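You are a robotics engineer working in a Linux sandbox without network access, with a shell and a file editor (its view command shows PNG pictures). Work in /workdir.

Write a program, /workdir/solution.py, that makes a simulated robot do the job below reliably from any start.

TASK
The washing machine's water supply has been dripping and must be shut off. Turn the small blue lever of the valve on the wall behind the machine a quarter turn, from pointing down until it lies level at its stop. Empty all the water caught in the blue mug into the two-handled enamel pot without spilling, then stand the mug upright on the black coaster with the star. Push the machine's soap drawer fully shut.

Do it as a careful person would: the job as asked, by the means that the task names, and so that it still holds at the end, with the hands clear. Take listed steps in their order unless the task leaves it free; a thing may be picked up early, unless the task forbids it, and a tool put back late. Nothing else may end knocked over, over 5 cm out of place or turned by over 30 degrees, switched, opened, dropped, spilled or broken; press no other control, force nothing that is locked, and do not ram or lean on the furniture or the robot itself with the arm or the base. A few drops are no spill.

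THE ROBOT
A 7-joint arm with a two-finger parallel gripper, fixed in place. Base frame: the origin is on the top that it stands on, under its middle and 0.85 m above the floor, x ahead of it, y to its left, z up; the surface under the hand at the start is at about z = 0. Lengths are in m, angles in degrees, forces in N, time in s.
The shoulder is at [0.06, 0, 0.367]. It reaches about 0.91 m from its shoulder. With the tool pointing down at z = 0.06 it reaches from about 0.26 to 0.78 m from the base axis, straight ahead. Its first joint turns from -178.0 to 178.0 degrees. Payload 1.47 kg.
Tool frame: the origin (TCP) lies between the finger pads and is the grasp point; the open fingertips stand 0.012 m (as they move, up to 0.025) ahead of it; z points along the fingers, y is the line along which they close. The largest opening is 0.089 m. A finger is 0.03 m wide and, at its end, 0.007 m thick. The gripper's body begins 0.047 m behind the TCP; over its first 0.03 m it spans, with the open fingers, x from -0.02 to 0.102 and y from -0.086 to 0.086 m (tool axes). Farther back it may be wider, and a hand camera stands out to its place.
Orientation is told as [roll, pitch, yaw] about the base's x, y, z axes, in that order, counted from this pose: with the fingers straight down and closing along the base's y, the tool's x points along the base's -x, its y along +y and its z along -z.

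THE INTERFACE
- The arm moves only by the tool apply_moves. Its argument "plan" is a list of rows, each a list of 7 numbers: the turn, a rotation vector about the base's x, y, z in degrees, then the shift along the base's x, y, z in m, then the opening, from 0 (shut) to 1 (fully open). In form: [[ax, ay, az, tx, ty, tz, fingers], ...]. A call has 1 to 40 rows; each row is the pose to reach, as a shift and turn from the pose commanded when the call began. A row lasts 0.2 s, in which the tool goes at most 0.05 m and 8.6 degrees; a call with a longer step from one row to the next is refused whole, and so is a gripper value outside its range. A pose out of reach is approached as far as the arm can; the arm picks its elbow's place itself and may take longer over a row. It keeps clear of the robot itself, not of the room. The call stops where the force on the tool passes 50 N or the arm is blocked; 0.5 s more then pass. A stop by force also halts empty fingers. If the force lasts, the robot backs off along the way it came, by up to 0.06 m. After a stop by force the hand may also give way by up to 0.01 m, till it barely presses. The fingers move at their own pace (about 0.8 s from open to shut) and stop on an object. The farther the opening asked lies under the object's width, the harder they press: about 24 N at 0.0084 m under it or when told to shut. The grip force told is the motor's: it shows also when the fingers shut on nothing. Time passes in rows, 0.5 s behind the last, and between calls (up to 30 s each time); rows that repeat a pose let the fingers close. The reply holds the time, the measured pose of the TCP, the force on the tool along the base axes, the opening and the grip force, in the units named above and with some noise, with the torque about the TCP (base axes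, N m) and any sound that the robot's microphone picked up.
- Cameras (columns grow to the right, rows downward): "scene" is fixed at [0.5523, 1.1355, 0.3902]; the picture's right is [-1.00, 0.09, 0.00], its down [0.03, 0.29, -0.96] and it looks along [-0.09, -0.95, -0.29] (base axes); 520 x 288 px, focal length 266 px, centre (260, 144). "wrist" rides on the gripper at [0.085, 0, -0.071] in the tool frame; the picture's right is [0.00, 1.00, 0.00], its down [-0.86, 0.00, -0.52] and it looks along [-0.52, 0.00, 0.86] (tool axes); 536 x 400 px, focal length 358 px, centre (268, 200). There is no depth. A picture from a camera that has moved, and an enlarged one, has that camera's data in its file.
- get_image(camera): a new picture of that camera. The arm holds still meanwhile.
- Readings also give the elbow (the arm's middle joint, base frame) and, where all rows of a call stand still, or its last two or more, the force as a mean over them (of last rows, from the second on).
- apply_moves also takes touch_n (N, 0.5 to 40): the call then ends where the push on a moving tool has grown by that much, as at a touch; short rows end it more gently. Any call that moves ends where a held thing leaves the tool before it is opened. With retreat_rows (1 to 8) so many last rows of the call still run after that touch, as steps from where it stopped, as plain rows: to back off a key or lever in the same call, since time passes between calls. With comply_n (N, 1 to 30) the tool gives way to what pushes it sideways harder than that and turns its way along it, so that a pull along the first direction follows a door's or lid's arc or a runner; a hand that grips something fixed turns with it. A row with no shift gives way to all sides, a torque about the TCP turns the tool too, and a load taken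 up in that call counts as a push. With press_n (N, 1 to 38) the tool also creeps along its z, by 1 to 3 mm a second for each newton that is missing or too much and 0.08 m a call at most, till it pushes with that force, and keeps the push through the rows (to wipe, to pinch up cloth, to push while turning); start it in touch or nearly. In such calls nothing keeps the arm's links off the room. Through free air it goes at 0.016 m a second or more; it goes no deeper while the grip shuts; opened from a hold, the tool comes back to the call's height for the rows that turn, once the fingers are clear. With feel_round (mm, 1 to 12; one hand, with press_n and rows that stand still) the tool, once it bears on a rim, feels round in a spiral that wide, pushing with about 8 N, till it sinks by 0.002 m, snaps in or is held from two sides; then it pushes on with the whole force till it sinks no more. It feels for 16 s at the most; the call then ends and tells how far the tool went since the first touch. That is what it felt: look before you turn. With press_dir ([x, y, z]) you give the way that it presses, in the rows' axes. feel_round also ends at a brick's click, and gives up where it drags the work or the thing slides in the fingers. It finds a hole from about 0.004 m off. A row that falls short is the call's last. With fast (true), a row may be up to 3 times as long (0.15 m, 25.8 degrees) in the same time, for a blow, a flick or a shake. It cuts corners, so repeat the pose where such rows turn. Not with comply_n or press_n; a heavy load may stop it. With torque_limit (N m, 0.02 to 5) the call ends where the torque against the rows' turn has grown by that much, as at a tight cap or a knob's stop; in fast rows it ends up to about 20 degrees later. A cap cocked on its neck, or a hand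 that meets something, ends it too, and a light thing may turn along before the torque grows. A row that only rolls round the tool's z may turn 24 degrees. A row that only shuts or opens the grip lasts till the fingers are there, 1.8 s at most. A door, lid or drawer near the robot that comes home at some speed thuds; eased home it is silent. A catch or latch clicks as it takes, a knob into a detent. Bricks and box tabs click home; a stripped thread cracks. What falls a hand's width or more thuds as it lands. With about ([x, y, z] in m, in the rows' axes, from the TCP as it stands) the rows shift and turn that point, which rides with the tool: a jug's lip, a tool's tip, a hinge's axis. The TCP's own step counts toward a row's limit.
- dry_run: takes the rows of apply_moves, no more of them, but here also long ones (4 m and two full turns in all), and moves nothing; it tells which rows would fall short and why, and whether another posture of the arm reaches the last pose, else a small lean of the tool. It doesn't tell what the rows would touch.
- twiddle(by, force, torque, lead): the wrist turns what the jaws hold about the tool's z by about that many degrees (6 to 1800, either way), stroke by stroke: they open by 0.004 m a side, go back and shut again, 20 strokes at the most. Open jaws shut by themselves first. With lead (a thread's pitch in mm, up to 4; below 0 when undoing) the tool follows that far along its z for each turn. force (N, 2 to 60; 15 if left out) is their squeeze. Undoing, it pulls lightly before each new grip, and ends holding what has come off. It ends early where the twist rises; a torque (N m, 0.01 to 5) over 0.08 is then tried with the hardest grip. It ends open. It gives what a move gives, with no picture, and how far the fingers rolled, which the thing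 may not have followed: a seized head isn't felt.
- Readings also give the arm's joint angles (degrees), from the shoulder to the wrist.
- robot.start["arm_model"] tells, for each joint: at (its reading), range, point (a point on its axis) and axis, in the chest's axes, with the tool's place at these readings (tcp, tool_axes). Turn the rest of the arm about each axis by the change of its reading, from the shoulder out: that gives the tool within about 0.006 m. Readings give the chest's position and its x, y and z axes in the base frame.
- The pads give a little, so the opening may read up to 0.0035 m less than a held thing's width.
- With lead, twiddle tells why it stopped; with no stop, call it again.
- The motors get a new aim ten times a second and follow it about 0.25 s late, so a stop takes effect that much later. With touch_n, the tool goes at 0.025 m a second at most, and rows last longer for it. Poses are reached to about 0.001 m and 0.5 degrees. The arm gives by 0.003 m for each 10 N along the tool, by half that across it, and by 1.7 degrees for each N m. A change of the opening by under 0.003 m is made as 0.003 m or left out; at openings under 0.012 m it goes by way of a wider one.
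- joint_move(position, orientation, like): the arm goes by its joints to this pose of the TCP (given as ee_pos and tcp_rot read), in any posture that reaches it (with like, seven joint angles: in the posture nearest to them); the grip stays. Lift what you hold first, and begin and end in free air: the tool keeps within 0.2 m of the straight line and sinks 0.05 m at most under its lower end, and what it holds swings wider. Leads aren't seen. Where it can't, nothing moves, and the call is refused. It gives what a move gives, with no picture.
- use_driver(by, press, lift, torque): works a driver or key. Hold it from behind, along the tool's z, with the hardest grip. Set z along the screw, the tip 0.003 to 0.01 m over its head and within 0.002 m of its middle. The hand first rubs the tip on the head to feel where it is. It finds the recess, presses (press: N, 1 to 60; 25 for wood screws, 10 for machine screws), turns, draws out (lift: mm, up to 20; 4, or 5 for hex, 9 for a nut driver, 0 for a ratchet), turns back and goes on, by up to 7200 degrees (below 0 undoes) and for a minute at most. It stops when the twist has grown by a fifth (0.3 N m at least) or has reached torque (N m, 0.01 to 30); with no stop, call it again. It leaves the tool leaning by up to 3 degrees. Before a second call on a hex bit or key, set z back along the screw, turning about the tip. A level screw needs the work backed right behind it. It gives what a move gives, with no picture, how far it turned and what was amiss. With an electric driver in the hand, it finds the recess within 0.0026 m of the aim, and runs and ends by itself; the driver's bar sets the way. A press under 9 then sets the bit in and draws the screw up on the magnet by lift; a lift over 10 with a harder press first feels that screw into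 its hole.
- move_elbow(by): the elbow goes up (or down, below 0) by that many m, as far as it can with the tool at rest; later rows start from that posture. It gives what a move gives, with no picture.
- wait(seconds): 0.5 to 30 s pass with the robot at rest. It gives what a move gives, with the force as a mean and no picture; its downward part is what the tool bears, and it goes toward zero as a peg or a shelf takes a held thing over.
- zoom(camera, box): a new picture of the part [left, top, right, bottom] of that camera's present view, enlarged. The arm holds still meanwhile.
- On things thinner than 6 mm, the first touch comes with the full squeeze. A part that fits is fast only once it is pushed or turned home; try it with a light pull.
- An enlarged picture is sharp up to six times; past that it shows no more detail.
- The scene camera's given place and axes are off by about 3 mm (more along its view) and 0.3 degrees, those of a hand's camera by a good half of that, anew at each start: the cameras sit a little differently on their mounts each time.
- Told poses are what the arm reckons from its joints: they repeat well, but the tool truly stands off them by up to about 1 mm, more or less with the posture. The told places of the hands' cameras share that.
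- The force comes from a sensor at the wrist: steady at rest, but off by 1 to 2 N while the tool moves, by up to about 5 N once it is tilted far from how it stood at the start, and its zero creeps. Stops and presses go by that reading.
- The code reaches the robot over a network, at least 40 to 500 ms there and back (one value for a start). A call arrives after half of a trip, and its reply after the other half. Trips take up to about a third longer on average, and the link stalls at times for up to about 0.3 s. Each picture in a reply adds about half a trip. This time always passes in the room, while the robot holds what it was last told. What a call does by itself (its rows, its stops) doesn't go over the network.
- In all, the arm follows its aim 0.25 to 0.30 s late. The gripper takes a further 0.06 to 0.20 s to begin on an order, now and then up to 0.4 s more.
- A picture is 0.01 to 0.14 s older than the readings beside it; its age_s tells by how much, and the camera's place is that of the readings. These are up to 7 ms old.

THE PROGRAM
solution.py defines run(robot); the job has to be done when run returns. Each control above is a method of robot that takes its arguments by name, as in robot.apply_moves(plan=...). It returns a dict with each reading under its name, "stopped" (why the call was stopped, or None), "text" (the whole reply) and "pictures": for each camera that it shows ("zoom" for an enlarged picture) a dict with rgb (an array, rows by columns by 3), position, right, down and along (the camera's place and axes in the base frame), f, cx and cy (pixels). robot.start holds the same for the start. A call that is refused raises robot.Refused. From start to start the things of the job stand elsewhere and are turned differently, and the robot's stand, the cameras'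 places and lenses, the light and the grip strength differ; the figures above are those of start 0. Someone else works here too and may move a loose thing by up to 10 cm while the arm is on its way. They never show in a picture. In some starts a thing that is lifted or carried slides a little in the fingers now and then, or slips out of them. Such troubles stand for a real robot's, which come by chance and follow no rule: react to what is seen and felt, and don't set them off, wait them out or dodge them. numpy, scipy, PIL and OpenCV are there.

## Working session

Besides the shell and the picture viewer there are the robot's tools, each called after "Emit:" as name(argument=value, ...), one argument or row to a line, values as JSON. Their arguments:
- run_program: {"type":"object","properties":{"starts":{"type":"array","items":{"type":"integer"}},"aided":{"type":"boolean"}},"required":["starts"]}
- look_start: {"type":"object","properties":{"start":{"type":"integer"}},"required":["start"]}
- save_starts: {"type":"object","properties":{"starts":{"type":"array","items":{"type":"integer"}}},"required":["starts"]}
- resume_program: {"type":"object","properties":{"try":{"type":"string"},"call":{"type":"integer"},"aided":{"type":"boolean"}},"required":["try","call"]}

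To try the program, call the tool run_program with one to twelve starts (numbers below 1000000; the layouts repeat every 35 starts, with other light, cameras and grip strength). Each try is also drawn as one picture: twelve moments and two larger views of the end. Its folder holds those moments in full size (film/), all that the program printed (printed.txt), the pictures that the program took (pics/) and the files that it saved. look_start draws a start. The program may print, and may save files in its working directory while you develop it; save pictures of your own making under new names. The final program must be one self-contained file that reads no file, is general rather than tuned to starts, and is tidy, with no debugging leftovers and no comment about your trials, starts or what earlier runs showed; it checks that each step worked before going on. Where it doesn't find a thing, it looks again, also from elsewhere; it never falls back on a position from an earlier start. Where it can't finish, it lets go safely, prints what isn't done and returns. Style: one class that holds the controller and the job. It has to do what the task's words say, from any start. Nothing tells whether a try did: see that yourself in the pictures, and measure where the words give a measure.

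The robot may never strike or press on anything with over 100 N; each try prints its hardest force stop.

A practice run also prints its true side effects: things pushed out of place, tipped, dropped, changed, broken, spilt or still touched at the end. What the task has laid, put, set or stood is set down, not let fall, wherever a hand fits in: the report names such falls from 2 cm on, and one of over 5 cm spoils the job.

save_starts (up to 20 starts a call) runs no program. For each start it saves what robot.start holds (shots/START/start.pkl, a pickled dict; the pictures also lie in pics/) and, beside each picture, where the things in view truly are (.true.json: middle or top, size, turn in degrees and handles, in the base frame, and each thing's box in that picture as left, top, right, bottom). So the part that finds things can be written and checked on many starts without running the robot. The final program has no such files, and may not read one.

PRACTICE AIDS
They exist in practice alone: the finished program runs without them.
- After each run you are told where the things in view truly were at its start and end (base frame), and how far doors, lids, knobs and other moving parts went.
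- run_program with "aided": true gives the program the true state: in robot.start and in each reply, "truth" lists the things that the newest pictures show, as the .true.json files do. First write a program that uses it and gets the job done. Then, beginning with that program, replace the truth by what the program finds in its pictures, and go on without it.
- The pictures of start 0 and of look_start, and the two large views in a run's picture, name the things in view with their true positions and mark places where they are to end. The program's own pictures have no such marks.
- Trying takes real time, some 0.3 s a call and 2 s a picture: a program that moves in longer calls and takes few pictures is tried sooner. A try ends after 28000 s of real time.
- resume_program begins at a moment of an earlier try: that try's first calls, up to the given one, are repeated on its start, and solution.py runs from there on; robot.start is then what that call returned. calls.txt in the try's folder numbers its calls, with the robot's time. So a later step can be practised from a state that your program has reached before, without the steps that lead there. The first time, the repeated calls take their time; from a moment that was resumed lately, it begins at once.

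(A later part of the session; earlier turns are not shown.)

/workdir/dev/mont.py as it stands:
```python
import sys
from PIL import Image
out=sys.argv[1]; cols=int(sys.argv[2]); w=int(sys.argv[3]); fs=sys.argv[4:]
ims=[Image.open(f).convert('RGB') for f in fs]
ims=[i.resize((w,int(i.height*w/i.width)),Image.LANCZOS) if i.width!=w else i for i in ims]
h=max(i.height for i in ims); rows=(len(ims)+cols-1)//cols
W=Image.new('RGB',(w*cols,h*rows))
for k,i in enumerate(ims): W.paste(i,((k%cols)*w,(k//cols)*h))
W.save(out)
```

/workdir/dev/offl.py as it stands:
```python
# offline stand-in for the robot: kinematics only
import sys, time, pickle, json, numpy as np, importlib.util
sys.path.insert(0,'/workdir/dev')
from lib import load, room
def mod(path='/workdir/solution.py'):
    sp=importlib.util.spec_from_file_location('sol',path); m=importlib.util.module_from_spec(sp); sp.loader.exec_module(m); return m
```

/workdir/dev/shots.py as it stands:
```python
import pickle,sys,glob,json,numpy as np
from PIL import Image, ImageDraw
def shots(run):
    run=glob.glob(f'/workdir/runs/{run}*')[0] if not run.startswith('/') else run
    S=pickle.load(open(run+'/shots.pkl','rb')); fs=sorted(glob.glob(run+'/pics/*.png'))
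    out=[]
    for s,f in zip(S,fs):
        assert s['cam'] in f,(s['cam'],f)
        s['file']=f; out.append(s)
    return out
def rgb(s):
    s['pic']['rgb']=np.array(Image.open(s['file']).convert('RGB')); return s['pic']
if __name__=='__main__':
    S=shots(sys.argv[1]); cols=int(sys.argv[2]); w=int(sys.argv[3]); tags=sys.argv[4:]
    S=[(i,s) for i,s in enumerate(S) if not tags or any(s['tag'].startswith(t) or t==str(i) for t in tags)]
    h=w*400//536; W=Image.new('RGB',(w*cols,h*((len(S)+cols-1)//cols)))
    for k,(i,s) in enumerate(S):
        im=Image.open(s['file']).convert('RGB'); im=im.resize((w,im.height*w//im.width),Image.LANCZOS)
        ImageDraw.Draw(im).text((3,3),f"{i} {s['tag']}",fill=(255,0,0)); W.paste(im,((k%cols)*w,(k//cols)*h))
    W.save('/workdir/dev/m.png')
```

```bash
cd /workdir; cut -c1-200 runs/009_start20/dev.txt | grep -avE "tilt|push|lever " ; echo; grep -aE "approach|gripped|lift|pitch" runs/009_start5/dev.txt | cut -c1-220; cd dev; for r in 009_start0 009_start5 009_start11 009_start20 009_start29; do echo $r; python3 rim1.py $r 2>/dev/null| awk '{printf "%s ", $0; print ""}' | sed -n '1,2p;9,11p'; done; python3 shots.py 009_start5 4 400 mug1 mug2 mug3 held1; cp m.png m1.png; python3 shots.py 009_start32 4 400 plate front top2 mug1; python3 mont.py m.png 1 1600 m1.png m.png
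```

```text
    2 at see top1 margin 0.040 of 276 [-31.  -1.  -6. 119. -37.  84. 146.]
    6 at see plate margin 0.040 of 226 [ 22.  14.  48. 120. -11.  97. 134.]
   11 at see front margin 0.040 of 267 [ -5.  13.   5.  96. -30.  98. 133.]
   20 at see valve1 margin 0.040 of 178 [  7.  76. -80. 128.  19.   9. 157.]
   27 at the valve margin 0.040 of 130 [-12.  81. -70. 104. -46.  29.  37.]
   28 f0 [ 1.9 -1.3 -2.1]
   33 None [ 2.  -0.6 -2.4]
   63 at see top2 margin 0.040 of 267 [ 21.  66. -92.  93.  18.  88.  88.]
   64 at see mug1 margin 0.040 of 76 [-16.  68. -80. 100.  28.  79.  93.]
   64 grasps 289 0.04
   64 pours 54 0.022
   64 places 542 0.022
   68 at the mug margin 0.022 of 542 [-41.  93. -73.  56.  29. 108. 119.]
   68 pitch 27.0 handle 51.0
   69 f [-0.9  0.2  0.9]
   74 approach None [-0.6 -0.1  0.5]
   77 gripped 0.0784 27.5 [ 0.5 -0.8  2.4]
   80 lift None [-0.9  0.1 -3.3] [0.0, -0.14, -0.01]
   80 pour plan 0.019 0.019 [-26. 241. -99.] [ 74.  77. -76. 152.  27.  40.  87.]
   89 carry None [ 74.  78. -76. 151.  28.  40.  85.] [ 2.3 -0.7 -5.6]
  132 back None [ 74.  78. -76. 152.  27.  40.  86.] [ 1.9 -0.8 -4.6]
  132 place plan 0.026
  137 carry None [-36.  88. -78.  48.  19.  95. 102.]
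  142 carry None [-34.  97. -75.  63.  24.  79. 104.] [ 0.4 -0.1 -3.1]
  146 down stopped in row 12: the force on the tool changed by as much as was asked; the commanded pose now lies on the row's line, as far along as the tool got [ 0.0843 -0.5997  0.0082] [ 0.3  0.1 -2
  153 at see drawer1 margin 0.040 of 251 [  5.  69. -57.  57.  28.  89. 146.]
  158 at the drawer margin 0.040 of 860 [  0.  66. -13.  75. -45.  65.  76.]
  158 fingers [ 0.32 -0.74 -0.59]
  163 down None [ 1.9 -0.5 -1.5]
  192 at see drawer3 margin 0.040 of 319 [  9.  37. -26. 107. -44.  50. 116.]

   67 pitch 47.0 handle -135.0
   74 approach stopped in row 11: the force on the tool changed by as much as was asked; the commanded pose now lies on the row's line, as far along as the tool got [-0.1 -0.1 -0.1]
   77 gripped 0.0749 27.6 [ 0.9 -0.5  5.6]
   81 lift None [-0.3 -0.4 -4. ] [0.11, -0.09, 0.05]
009_start0
12 mug3 [ 0.0069 -0.0043  0.0102] -0.6 95 0.38 
13 held1 [0.0064 0.0006 0.0107] 2.3 96 0.37 
21 pour [0.0055 0.0001 0.0095] 5.8 97 0.45 
22 held3 [ 0.0048 -0.0006  0.0097] 8.9 97 0.56 
23 held4 [ 0.0047 -0.0005  0.0095] 9.7 97 0.49 
009_start5
12 mug3 [ 0.0045 -0.0064  0.0453] -3.0 35 0.19 
13 held1 [-0.0037  0.0006  0.1126] 75.3 26 0.18 
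21 pour [0.0023 0.0014 0.0045] 1.8 1 0.0 
22 held3 [0.0279 0.0101 0.0334] -24.7 45 0.6 
23 held4 [ 0.0865 -0.0326  0.0055] 207.3 0 nan 
009_start11
12 mug3 [-0.0015 -0.004  -0.0034] -1.5 83 0.1 
13 held1 [-0.0013  0.0009 -0.0018] -2.2 85 0.23 
21 pour [-0.0008  0.0014 -0.0007] -2.5 81 0.2 
22 held3 [-0.0012 -0.     -0.0013] -2.4 81 0.22 
23 held4 [-0.0008 -0.0001 -0.0009] -2.2 85 0.18 
009_start20
12 mug3 [0.0008 0.0044 0.0001] 0.6 66 0.12 
13 held1 [ 0.0018 -0.0001  0.003 ] 0.7 59 0.15 
21 pour [ 0.0018 -0.0002  0.0027] 0.4 57 0.17 
22 held3 [ 0.0019 -0.0015  0.0026] 0.8 59 0.22 
23 held4 [ 0.0016 -0.0006  0.0029] 0.9 65 0.26 
009_start29
12 mug3 [ 0.0109 -0.0045  0.0086] -0.7 96 0.4 
13 held1 [0.012  0.0003 0.0099] 0.4 99 0.37 
21 pour [ 0.0104 -0.0014  0.0094] 0.7 99 0.45 
22 held3 [0.0109 0.0006 0.0094] 1.8 99 0.46 
23 held4 [ 0.0108 -0.0004  0.0087] 0.9 99 0.51 
```

View /workdir/dev/m.png

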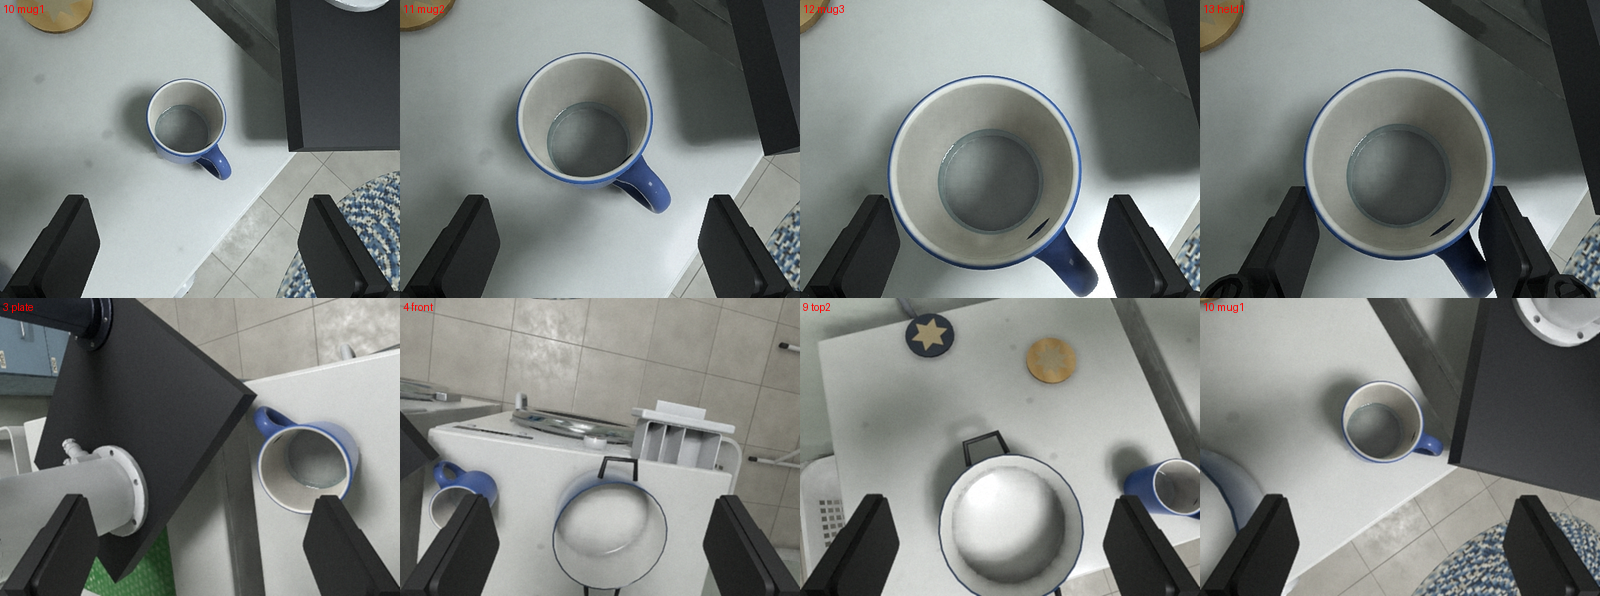

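```bash
cd /workdir; ls; ls dev dev/parts runs; cat dev/mk.sh; cat dev/parts/a_head.py dev/parts/b_init.py
```

```text
dev
pics
runs
shots
solution.py
start0
dev:
armfit.py
core0.py
fake.py
kin.py
lib.py
m.png
m1.png
mk.sh
mont.py
offl.py
parts
rim1.py
sc0.png
sc1.png
sc2.png
sc3.png
shots.py
t1.py
t1run.py
tab.py
tab2.py
tri.py
wire.py
wr0.png
wr1.png
wr2.png
wr3.png

dev/parts:
a_head.py
b_init.py
c_arm.py
d_move.py
e_truth.py
f_job.py
t_test.py

runs:
002_start1
004_start2
004_start7
005_start1
005_start11
005_start7
006_start32
007_start32
008_start1
009_start0
009_start11
009_start20
009_start29
009_start32
009_start5
#!/bin/bash
cd /workdir/dev/parts; cat a_head.py b_init.py c_arm.py d_move.py ${1:-e_truth.py} ${2:-f_job.py} > /workdir/solution.py
"""Shut the stop valve, empty the mug into the pot, stand it on the coaster, shut the drawer."""
import cv2
import numpy as np
from scipy import ndimage, optimize
from scipy.spatial.transform import Rotation

X, Y, Z = np.eye(3)
TOOL_AT_REST = np.diag([-1.0, 1.0, -1.0])
CAMERA_IN_TOOL = np.array([[0, -0.856, -0.517, 0.085], [1, 0, 0, 0], [0, -0.517, 0.856, -0.071], [0, 0, 0, 1]])
FULL_OPENING = 0.089

# Sizes of the things, in m.
MUG_R, MUG_H = 0.039, 0.095
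POT_R, POT_H = 0.0945, 0.1
COASTER_R, COASTER_H = 0.048, 0.008
TOP_WIDTH, TOP_DEPTH = 0.6, 0.55
LEVER_LENGTH, LEVER_WIDTH, LEVER_HEEL = 0.064, 0.014, 0.008
DRAWER_WIDTH, DRAWER_TRAVEL = 0.21, 0.2

# The arm as capsules (link, end, end, radius), from the shoulder, with all joints at zero.
ARM_CAPSULES = [
    (0, (0, 0, -0.22), (0, 0, 0), 0.05), (1, (0, 0.085, 0), (0, 0.08, 0.09), 0.05),
    (2, (0, 0, 0.11), (0, 0, 0.21), 0.048), (3, (0.052, 0.025, 0.29), (0.052, -0.07, 0.29), 0.052),
    (3, (-0.015, -0.065, 0.325), (-0.025, 0, 0.35), 0.05), (4, (-0.025, 0, 0.41), (-0.025, 0, 0.51), 0.043),
    (4, (-0.025, -0.05, 0.565), (-0.025, -0.06, 0.64), 0.04), (5, (-0.03, 0.01, 0.636), (-0.101, 0, 0.62), 0.044),
    (5, (-0.101, 0, 0.67), (-0.101, 0, 0.72), 0.045)]
# The hand as spheres (x, y, z, radius) in the tool frame.
PALM = [(0, 0, -0.082, 0.038), (0, 0.025, -0.12, 0.04), (0, -0.025, -0.12, 0.04), (-0.043, 0, -0.115, 0.021),
        (0.06, 0, -0.105, 0.014), (0.09, 0, -0.08, 0.021)]
OPEN_HAND = np.array(PALM + [(0, s * y, z, r) for s in (-1, 1) for y, z, r in
                             ((0.046, 0, 0.016), (0.052, -0.03, 0.018), (0.068, -0.065, 0.021), (0.055, -0.095, 0.02))])
SHUT_HAND = np.array(PALM + [(0, s * y, z, r) for s in (-1, 1) for y, z, r in
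                             ((0.008, -0.015, 0.017), (0.03, -0.05, 0.021), (0.045, -0.085, 0.021))])

FULL_TILT = np.radians(115)
CARRY_HEIGHT = POT_H + 0.03   # of the mug's foot
STAND_OFF = 0.08             # how far from the mug the hand begins and ends a grasp
AMPLE, LEAST = 0.04, 0.008   # the margin that a motion aims for, and the least that it may have


class Trouble(Exception):
    """A step could not be done."""


def unit(v):
    return v / np.linalg.norm(v, axis=-1, keepdims=True)


def wrap(angle):
    return (angle + np.pi) % (2 * np.pi) - np.pi


def heading(angle):
    """The level direction(s) at these angles from the x axis."""
    return np.stack([np.cos(angle), np.sin(angle), np.zeros_like(angle)], -1)


def pose(turn=np.zeros(3), shift=np.zeros(3)):
    """4 x 4 pose(s) from rotation vector(s) and shift(s)."""
    turn, shift = np.broadcast_arrays(np.asarray(turn, float), np.asarray(shift, float))
    out = np.zeros(turn.shape[:-1] + (4, 4))
    out[..., :3, :3] = Rotation.from_rotvec(turn.reshape(-1, 3).copy()).as_matrix().reshape(turn.shape + (3,))
    out[..., :3, 3] = shift
    out[..., 3, 3] = 1
    return out


def aimed(place, z, x):
    """Pose(s) at `place` with the z axis along `z` and the x axis as near to `x` as can be."""
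    place, z, x = np.broadcast_arrays(place, unit(z), x)
    y = unit(np.cross(z, x))
    out = pose(shift=place)
    out[..., :3, :3] = np.stack([np.cross(y, z), y, z], -1)
    return out


def turn_between(a, b):
    """The rotation vector(s) that bring the pose(s) a into the orientation of b."""
    m = b[..., :3, :3] @ np.swapaxes(a[..., :3, :3], -1, -2)
    v = np.stack([m[..., 2, 1] - m[..., 1, 2], m[..., 0, 2] - m[..., 2, 0], m[..., 1, 0] - m[..., 0, 1]], -1) / 2
    sine = np.linalg.norm(v, axis=-1, keepdims=True) + 1e-12
    return v / sine * np.arctan2(sine, (np.trace(m, axis1=-2, axis2=-1)[..., None] - 1) / 2)


def blend(a, b, part):
    """The pose(s) that part of the way from a to b."""
    out = pose(turn_between(a, b) * part) @ a
    out[..., :3, 3] = a[..., :3, 3] + (b[..., :3, 3] - a[..., :3, 3]) * part
    return out


def between(a, b, steps):
    return [blend(a, b, (k + 1) / steps) for k in range(steps)]


def carried(frame, points):
    """Points (..., n, 3) given in the frame(s), in the outer frame."""
    return points @ np.swapaxes(frame[..., :3, :3], -1, -2) + frame[..., None, :3, 3]


def box_distance(points, low, high):
    low, high = np.float32(low), np.float32(high)
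    out = np.abs(points - (low + high) / 2) - (high - low) / 2
    x, y, z = out[..., 0], out[..., 1], out[..., 2]
    outside = np.sqrt(np.maximum(x, 0) ** 2 + np.maximum(y, 0) ** 2 + np.maximum(z, 0) ** 2)
    return outside + np.minimum(np.maximum(np.maximum(x, y), z), 0)


def post_distance(points, foot, radius, top):
    side = np.hypot(points[..., 0] - float(foot[0]), points[..., 1] - float(foot[1])) - radius
    above = points[..., 2] - top
    return np.hypot(np.maximum(side, 0), np.maximum(above, 0)) + np.minimum(np.maximum(side, above), 0)


class LaundryJob:
    """The controller and the job."""

    def __init__(self, robot):
        self.robot = robot
        self.rng = np.random.default_rng(0)
        self.take(robot.start)
        self.build_arm(robot.start["arm_model"], np.array(robot.start["chest position"]))
        self.grip = 1.0
        self.room = None                      # the pose of the washing machine's top
        self.pivot = None                     # the middle of the lever's face, on its axis
        self.pot = self.pot_yaw = None
        self.mug = self.mug_yaw = None        # where the mug stands, while it stands
        self.coaster = None
        self.hold = None                      # the tool's pose in the mug's frame, while the mug is held
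        self.handle = 0.0                     # the handle's angle in that frame
        self.truth = {}; self.shots = []; self.note_truth(robot.start)  #DEV

    def log(self, *a):  #DEV
        with open("dev.txt", "a") as f: print("%5.0f" % self.state.get("clock", 0), *a, file=f)  #DEV

    def note_truth(self, reply, tag=None):  #DEV
        import pickle  #DEV
        seen = set()  #DEV
        for t in reply.get("truth", []):  #DEV
            name = t["name"]  #DEV
            if name == "powdered coaster" and (name in seen or (name in self.truth and np.linalg.norm(np.subtract(t["centre"], self.truth[name]["centre"])) > 0.11)): continue  #DEV
            self.truth[name] = t; seen.add(name)  #DEV
        for cam, p in reply.get("pictures", {}).items():  #DEV
            self.shots.append(dict(tag=tag or "start", cam=cam, truth=dict(self.truth), tool=self.tool.copy(), hold=getattr(self, "hold", None), pic={k: v for k, v in p.items() if k != "rgb"}))  #DEV
        pickle.dump(self.shots, open("shots.pkl", "wb"))  #DEV
```

```bash
cd /workdir; cat dev/parts/c_arm.py dev/parts/d_move.py dev/parts/e_truth.py
```

```text
    # ------------------------------------------------------------------ the arm's model

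    def build_arm(self, model, chest):
        axes, points = unit(np.array(model["axis"])), np.array(model["point"]) + chest
        self.limits = np.radians(model["range"])
        self.limits[3] = np.radians([5, 172])
        self.set_joints(axes, points)
        home = self.links(-np.radians(model["at"]))
        tool = pose(shift=np.array(model["tcp"]) + chest)
        tool[:3, :3] = Rotation.from_matrix(np.array(model["tool_axes"]).T).as_matrix()
        self.tool_at_zero = home[6] @ tool
        self.set_joints(np.array([f[:3, :3] @ a for f, a in zip(home, axes)]),
                        np.array([f[:3, :3] @ p + f[:3, 3] for f, p in zip(home, points)]))
        self.shoulder = self.joint_points[0]
        self.arm_spheres = [[] for _ in range(6)]
        for link, a, b, radius in ARM_CAPSULES:
            count = int(np.linalg.norm(np.subtract(a, b)) / 0.06) + 2
            self.arm_spheres[link] += [(*p, radius) for p in np.linspace(a, b, count) + self.shoulder]
        self.arm_spheres = [np.array(s) for s in self.arm_spheres]

    def set_joints(self, axes, points):
        self.joint_axes, self.joint_points = axes, points
        self.twists = np.zeros((7, 4, 4))
        self.twists[:, :3, :3] = np.cross(np.eye(3), axes[:, None])
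        self.twists[:, :3, 3] = np.cross(points, axes)

    def links(self, q):
        """How each link has moved from its place at zero, for posture(s) q."""
        frames = []
        for i, twist in enumerate(self.twists):
            angle = q[..., i, None, None]
            step = np.eye(4) + np.sin(angle) * twist + (1 - np.cos(angle)) * (twist @ twist)
            frames.append(frames[-1] @ step if frames else step)
        return frames

    def tool_of(self, q):
        return self.links(q)[6] @ self.tool_at_zero

    def jacobian(self, q):
        frames = self.links(q)
        tool = frames[6] @ self.tool_at_zero
        axes = np.stack([f[..., :3, :3] @ a for f, a in zip(frames, self.joint_axes)], -2)
        points = np.stack([f[..., :3, :3] @ p + f[..., :3, 3] for f, p in zip(frames, self.joint_points)], -2)
        columns = np.concatenate([np.cross(axes, tool[..., None, :3, 3] - points), 0.3 * axes], -1)
        return np.swapaxes(columns, -1, -2), tool

    def solve(self, q, goal, rounds):
        """Move posture(s) q to the goal pose(s) with the least joint motion, as the arm does itself.

        Also gives how well each does: below zero where it falls short, small near a singular posture."""
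        for done in range(rounds + 1):
            jac, tool = self.jacobian(q)
            error = np.concatenate([goal[..., :3, 3] - tool[..., :3, 3], 0.3 * turn_between(tool, goal)], -1)
            gram = jac @ np.swapaxes(jac, -1, -2)
            if done < rounds:
                step = (np.swapaxes(jac, -1, -2) @ np.linalg.solve(gram + 1e-4 * np.eye(6), error[..., None]))[..., 0]
                q = q + step / np.maximum(1, np.abs(step).max(-1, keepdims=True) / 0.5)
        ease = 60 * np.sqrt(np.abs(np.linalg.det(gram)))
        return q, np.where(np.linalg.norm(error, axis=-1) < 0.002, ease, -1)

    def postures(self, goals):
        """One posture for each goal pose, from random seeds, and how well it reaches it."""
        seeds = self.rng.uniform(self.limits[:, 0], self.limits[:, 1], (len(goals), 7)) * 0.8
        near = self.rng.random(len(goals)) < 0.4
        seeds[near] = self.q + self.rng.normal(0, 0.5, (near.sum(), 7))
        q, ease = self.solve(seeds, goals, 22)
        middle = self.limits.mean(1)
        return middle + wrap(q - middle), ease

    def margin(self, q, hand, load=None, ignore=()):
        """How far posture(s) q stay from the room, the robot itself and the joints' ends (m, or alike)."""
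        frames = self.links(q)
        tool = frames[6] @ self.tool_at_zero
        groups = list(zip(frames, self.arm_spheres)) + [(tool, hand)] + ([] if load is None else [(tool, load)])
        centres = [carried(f, s[..., :3]).astype(np.float32) for f, s in groups]
        radii = [np.broadcast_to(s[..., 3], c.shape[:-1]).astype(np.float32) for (_, s), c in zip(groups, centres)]
        points, size = np.concatenate(centres[2:], -2), np.concatenate(radii[2:], -1)
        room = carried(np.linalg.inv(self.room).astype(np.float32), points)
        free = np.minimum(box_distance(points, (-0.15, -0.135, 0), (0.155, 0.21, 0.1)),
                          post_distance(points, (-0.11, 0.17), 0.045, 2.0))
        for name, (low, high) in self.boxes().items():
            if name not in ignore:
                distance = box_distance(room, low, high)
                if name in ("machines", "hose") and load is not None:
                    distance[..., -load.shape[-2]:] = 1
                free = np.minimum(free, distance)
        for name, foot, radius, top in self.posts():
            if name not in ignore:
                free = np.minimum(free, post_distance(points, foot, radius, top))
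        worst = (free - size).min(-1)
        for inner, outer, spare in ((slice(0, 2), slice(4, None), 0.01), (slice(2, 3), slice(5, None), 0.01),
                                    (slice(3, 5), slice(6, None), -0.01)):
            a, b = np.concatenate(centres[inner], -2), np.concatenate(centres[outer], -2)
            gap = (a * a).sum(-1)[..., None] + (b * b).sum(-1)[..., None, :] - 2 * a @ np.swapaxes(b, -1, -2)
            gap = np.sqrt(np.maximum(gap, 0)) - np.concatenate(radii[outer], -1)[..., None, :]
            worst = np.minimum(worst, (gap.min(-1) - np.concatenate(radii[inner], -1)).min(-1) - spare)
        return np.minimum(worst, 0.13 * np.minimum(q - self.limits[:, 0], self.limits[:, 1] - q).min(-1))

    def boxes(self):
        """What the arm keeps out of, in the room's frame: x along the wall, y out of it, the top's middle at 0."""
        back, front = -TOP_DEPTH / 2, TOP_DEPTH / 2
        boxes = {"machines": ((-2, -2, -1), (2, front, 0)),
                 "knobs and door": ((-2, -2, -1), (2, front + 0.06, -0.15)),
                 "wall": ((-2, -2, -1), (2, back - 0.02, 2)),
                 "plugs": ((-2, -2, 0.2), (2, back + 0.005, 0.3)),
                 "shelf": ((-2, -2, 0.515), (2, back + 0.215, 2)),
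                 "brackets": ((-2, -2, 0.44), (2, back + 0.13, 2)),
                 "drawer": ((-TOP_WIDTH / 2, 0, -0.15), (TOP_WIDTH / 2, front + 0.15, -0.015))}
        if self.pivot is not None:
            x, y, z = self.to_room(self.pivot)
            boxes["valve"] = ((x - 0.06, -2, z - 0.06), (x + 0.06, y + 0.005, z + 0.025))
            boxes["hose"] = ((x - 0.03, -2, 0), (x + 0.03, y - 0.018, z))
        return boxes

    def posts(self):
        """The loose things as upright cylinders: name, foot, radius, top."""
        posts = []
        if self.pot is not None:
            if self.pot_yaw is None:
                posts.append(("pot", self.pot, POT_R + 0.045, POT_H))
            else:
                posts.append(("pot", self.pot, POT_R + 0.002, POT_H))
                posts += [("pot", self.pot + s * heading(self.pot_yaw), 0.035, POT_H - 0.008) for s in (-0.113, 0.113)]
        if self.mug is not None:
            top = self.mug[2] + MUG_H
            if self.mug_yaw is None:
                posts.append(("mug", self.mug, 2 * MUG_R, top))
            else:
                posts.append(("mug", self.mug, MUG_R, top))
                posts += [("mug", self.mug + s * heading(self.mug_yaw), 0.01, top - 0.008) for s in (0.05, 0.068)]
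        return posts

    def to_room(self, point):
        return (point - self.room[:3, 3]) @ self.room[:3, :3]

    def rehearse(self, q, score, path, hand, load=None, ignore=()):
        """Follow the poses of `path` from postures q; gives the last postures and the least margins."""
        q, score = q.copy(), np.minimum(score, AMPLE)
        for goal in path:
            live = np.flatnonzero(score > 0)
            if len(live):
                goal = np.broadcast_to(goal, (len(q), 4, 4))[live]
                q[live], ease = self.solve(q[live], goal, 3)
                held = load if load is None or load.ndim == 2 else load[live]
                score[live] = np.minimum(score[live], np.minimum(ease, self.margin(q[live], hand, held, ignore)))
        return q, score

    def route(self, goal, hand, load=None):
        """A clear way by the joints from the present posture to `goal`, or None."""
        part = np.linspace(0, 1, int(np.clip(np.abs(goal - self.q).max() / 0.09, 8, 50)))
        line = self.q + part[:, None] * (goal - self.q)
        bends = np.sin(np.pi * part[:, None] * np.arange(1, 4)) / np.arange(1, 4)
        ends = self.margin(line[[0, -1]], hand, load)
        wanted = np.minimum(AMPLE, np.minimum(ends[0] - 0.002 + 0.12 * part, ends[1] - 0.002 + 0.12 * (1 - part)))
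        shapes, best = np.zeros((1, 3, 7)), None
        for attempt in range(12):
            ways = line + bends @ shapes
            lack = np.maximum(wanted - self.margin(ways, hand, load), 0)
            cost = lack.max(1) + 2 * lack.mean(1) + 0.003 * (shapes ** 2).sum((1, 2))
            order = np.argsort(cost)
            best = ways[order[0]], lack[order[0]].max()
            if best[1] < 0.003 and attempt != 1:
                break
            parents = shapes[order[self.rng.integers(0, min(6, len(order)), 90)]]
            spread = self.rng.uniform(0.05, 0.7 if attempt < 2 else 0.3, (90, 1, 1))
            shapes = np.concatenate([shapes[order[:3]], parents + spread * self.rng.normal(size=(90, 3, 7))])
        return best[0] if best[1] < 0.012 else None

    # ------------------------------------------------------------------ moving

    def take(self, reply):
        self.state = reply
        self.q = np.radians(reply["joint angles"])
        self.tool = pose(shift=reply["ee_pos"])
        self.tool[:3, :3] = Rotation.from_euler("xyz", reply["tcp_rot"], degrees=True).as_matrix() @ TOOL_AT_REST
        return reply

    def force(self):
        return np.array(self.take(self.robot.wait(seconds=0.5))["wrist_force"])

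        self.grip = opening
        self.take(self.robot.apply_moves(plan=[[0.0] * 6 + [opening]] * 2))

    def hand(self):
        return OPEN_HAND if self.grip > 0.3 or self.hold is not None else SHUT_HAND

    def glide(self, path, speed=0.1, spin=22.0, **options):
        """Lead the tool through these poses, easing in and out; gives why it was stopped, or None."""
        knots = [self.tool] + list(path)
        spans = np.array([max(np.linalg.norm(b[:3, 3] - a[:3, 3]) / speed,
                              np.degrees(np.linalg.norm(turn_between(a, b))) / spin, 1e-6)
                          for a, b in zip(knots, knots[1:])])
        times = np.r_[0, np.cumsum(spans)]
        steps = int(np.ceil(times[-1] / 0.2)) + 4
        for calls in np.array_split(np.arange(steps), int(np.ceil(steps / 40))):
            pace = np.minimum(4, np.minimum(calls - calls[0], calls[-1] - calls) + 1.0)
            moments = times[-1] * (calls[0] + len(calls) * np.cumsum(pace) / pace.sum()) / steps
            rows = []
            for moment in moments:
                k = min(np.searchsorted(times, moment, "right") - 1, len(spans) - 1)
                goal = blend(knots[k], knots[k + 1], (moment - times[k]) / spans[k])
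                rows.append([*np.degrees(turn_between(self.tool, goal)), *(goal - self.tool)[:3, 3], self.grip])
            stopped = self.take(self.robot.apply_moves(plan=np.array(rows).tolist(), **options))["stopped"]
            if stopped:
                return stopped
        return None

    def hop(self, q):
        goal = self.tool_of(q)
        angles = Rotation.from_matrix(goal[:3, :3] @ TOOL_AT_REST).as_euler("xyz", degrees=True)
        try:
            self.take(self.robot.joint_move(position=goal[:3, 3].tolist(), orientation=angles.tolist(),
                                            like=np.degrees(q).tolist()))
        except self.robot.Refused as refusal:
            self.log("hop refused", refusal, np.degrees(self.q).round(), np.degrees(q).round())  #DEV
            return False
        if self.state["stopped"] or np.abs(self.q - q).max() > 0.1: self.log("hop off", self.state["stopped"], np.degrees(self.q).round(), np.degrees(q).round())  #DEV
        return not self.state["stopped"] and np.abs(self.q - q).max() < 0.35

    def travel(self, goal, load=None):
        """Go by the joints to this posture; tells whether the arm got there."""
        for _ in range(3):
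            way = self.route(goal, self.hand(), load)
            if way is None:
                return False
            at = 0
            while at < len(way) - 1:
                to = at + 1
                while to < len(way) - 1 and self.is_short_cut(way[at:to + 2]):
                    to += 1
                if not self.hop(way[to]):
                    break
                at = to
            else:
                return True
        return False

    def is_short_cut(self, way):
        """Whether one straight joint move stays close to this stretch of a way."""
        straight = np.linspace(way[0], way[-1], len(way))
        tips = self.tool_of(way)[:, :3, 3]
        return (np.abs(straight - way).max() < 0.02 and np.abs(way[-1] - way[0]).max() < 1.0
                and np.abs(tips - np.linspace(tips[0], tips[-1], len(way))).max() < 0.03)

    def go_to_best(self, q, score, what, cost=0.0, load=None):
        """Travel to the best of the postures q that can be got to; gives its index."""
        worth = score - cost - 0.002 * np.linalg.norm(q - self.q, axis=1)
        for i in [i for i in np.argsort(-worth) if score[i] > LEAST][:12]:
            if self.travel(q[i], load):
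                self.log("at", what, "margin %.3f" % score[i], "of", (score > LEAST).sum(), np.degrees(self.q).round())  #DEV
                return i
        raise Trouble(f"the arm finds no clear way to {what}")

    # ------------------------------------------------------------------ seeing (true state)

    def picture(self, camera="wrist", tag=None):
        reply = self.robot.get_image(camera=camera)
        self.note_truth(reply, tag)  #DEV
        return reply["pictures"][camera]

    def know(self):
        T = self.truth
        n = unit(np.array(T["washing machine soap drawer"]["axis"])); u = np.cross(n, Z)
        p = np.array(T["washer stop valve lever"]["pivot"])
        self.room = aimed(p * [1, 1, 0] - 0.13 * u + 0.245 * n, Z, u)
        self.pivot = p + 0.004 * n
        self.pot = np.array(T["enamel dye pot"]["centre"]) * [1, 1, 0]; self.pot_yaw = np.radians(T["enamel dye pot"]["yaw"])
        if self.hold is None:
            self.mug = np.array(T["mug"]["centre"]) - 0.048 * Z; self.mug_yaw = np.radians(T["mug"]["yaw"])
        if "powdered coaster" in T: self.coaster = np.array(T["powdered coaster"]["centre"]) * [1, 1, 0]

    def look_at(self, target, side, distance, what, spread=0.15, count=500):
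        """Bring the hand's camera to about `distance` from the target, toward `side` of it."""
        away = unit(unit(side) + spread * self.rng.uniform(-1, 1, (count, 3)))
        places = target + away * distance * self.rng.uniform(0.92, 1.1, (count, 1))
        goals = aimed(places, -away, self.rng.normal(size=(count, 3))) @ pose(X * np.radians(-4)) @ np.linalg.inv(CAMERA_IN_TOOL)
        q, ease = self.postures(goals)
        self.go_to_best(q, np.minimum(np.minimum(ease, AMPLE), self.margin(q, self.hand())), "see " + what)
        return self.picture(tag=what)
```

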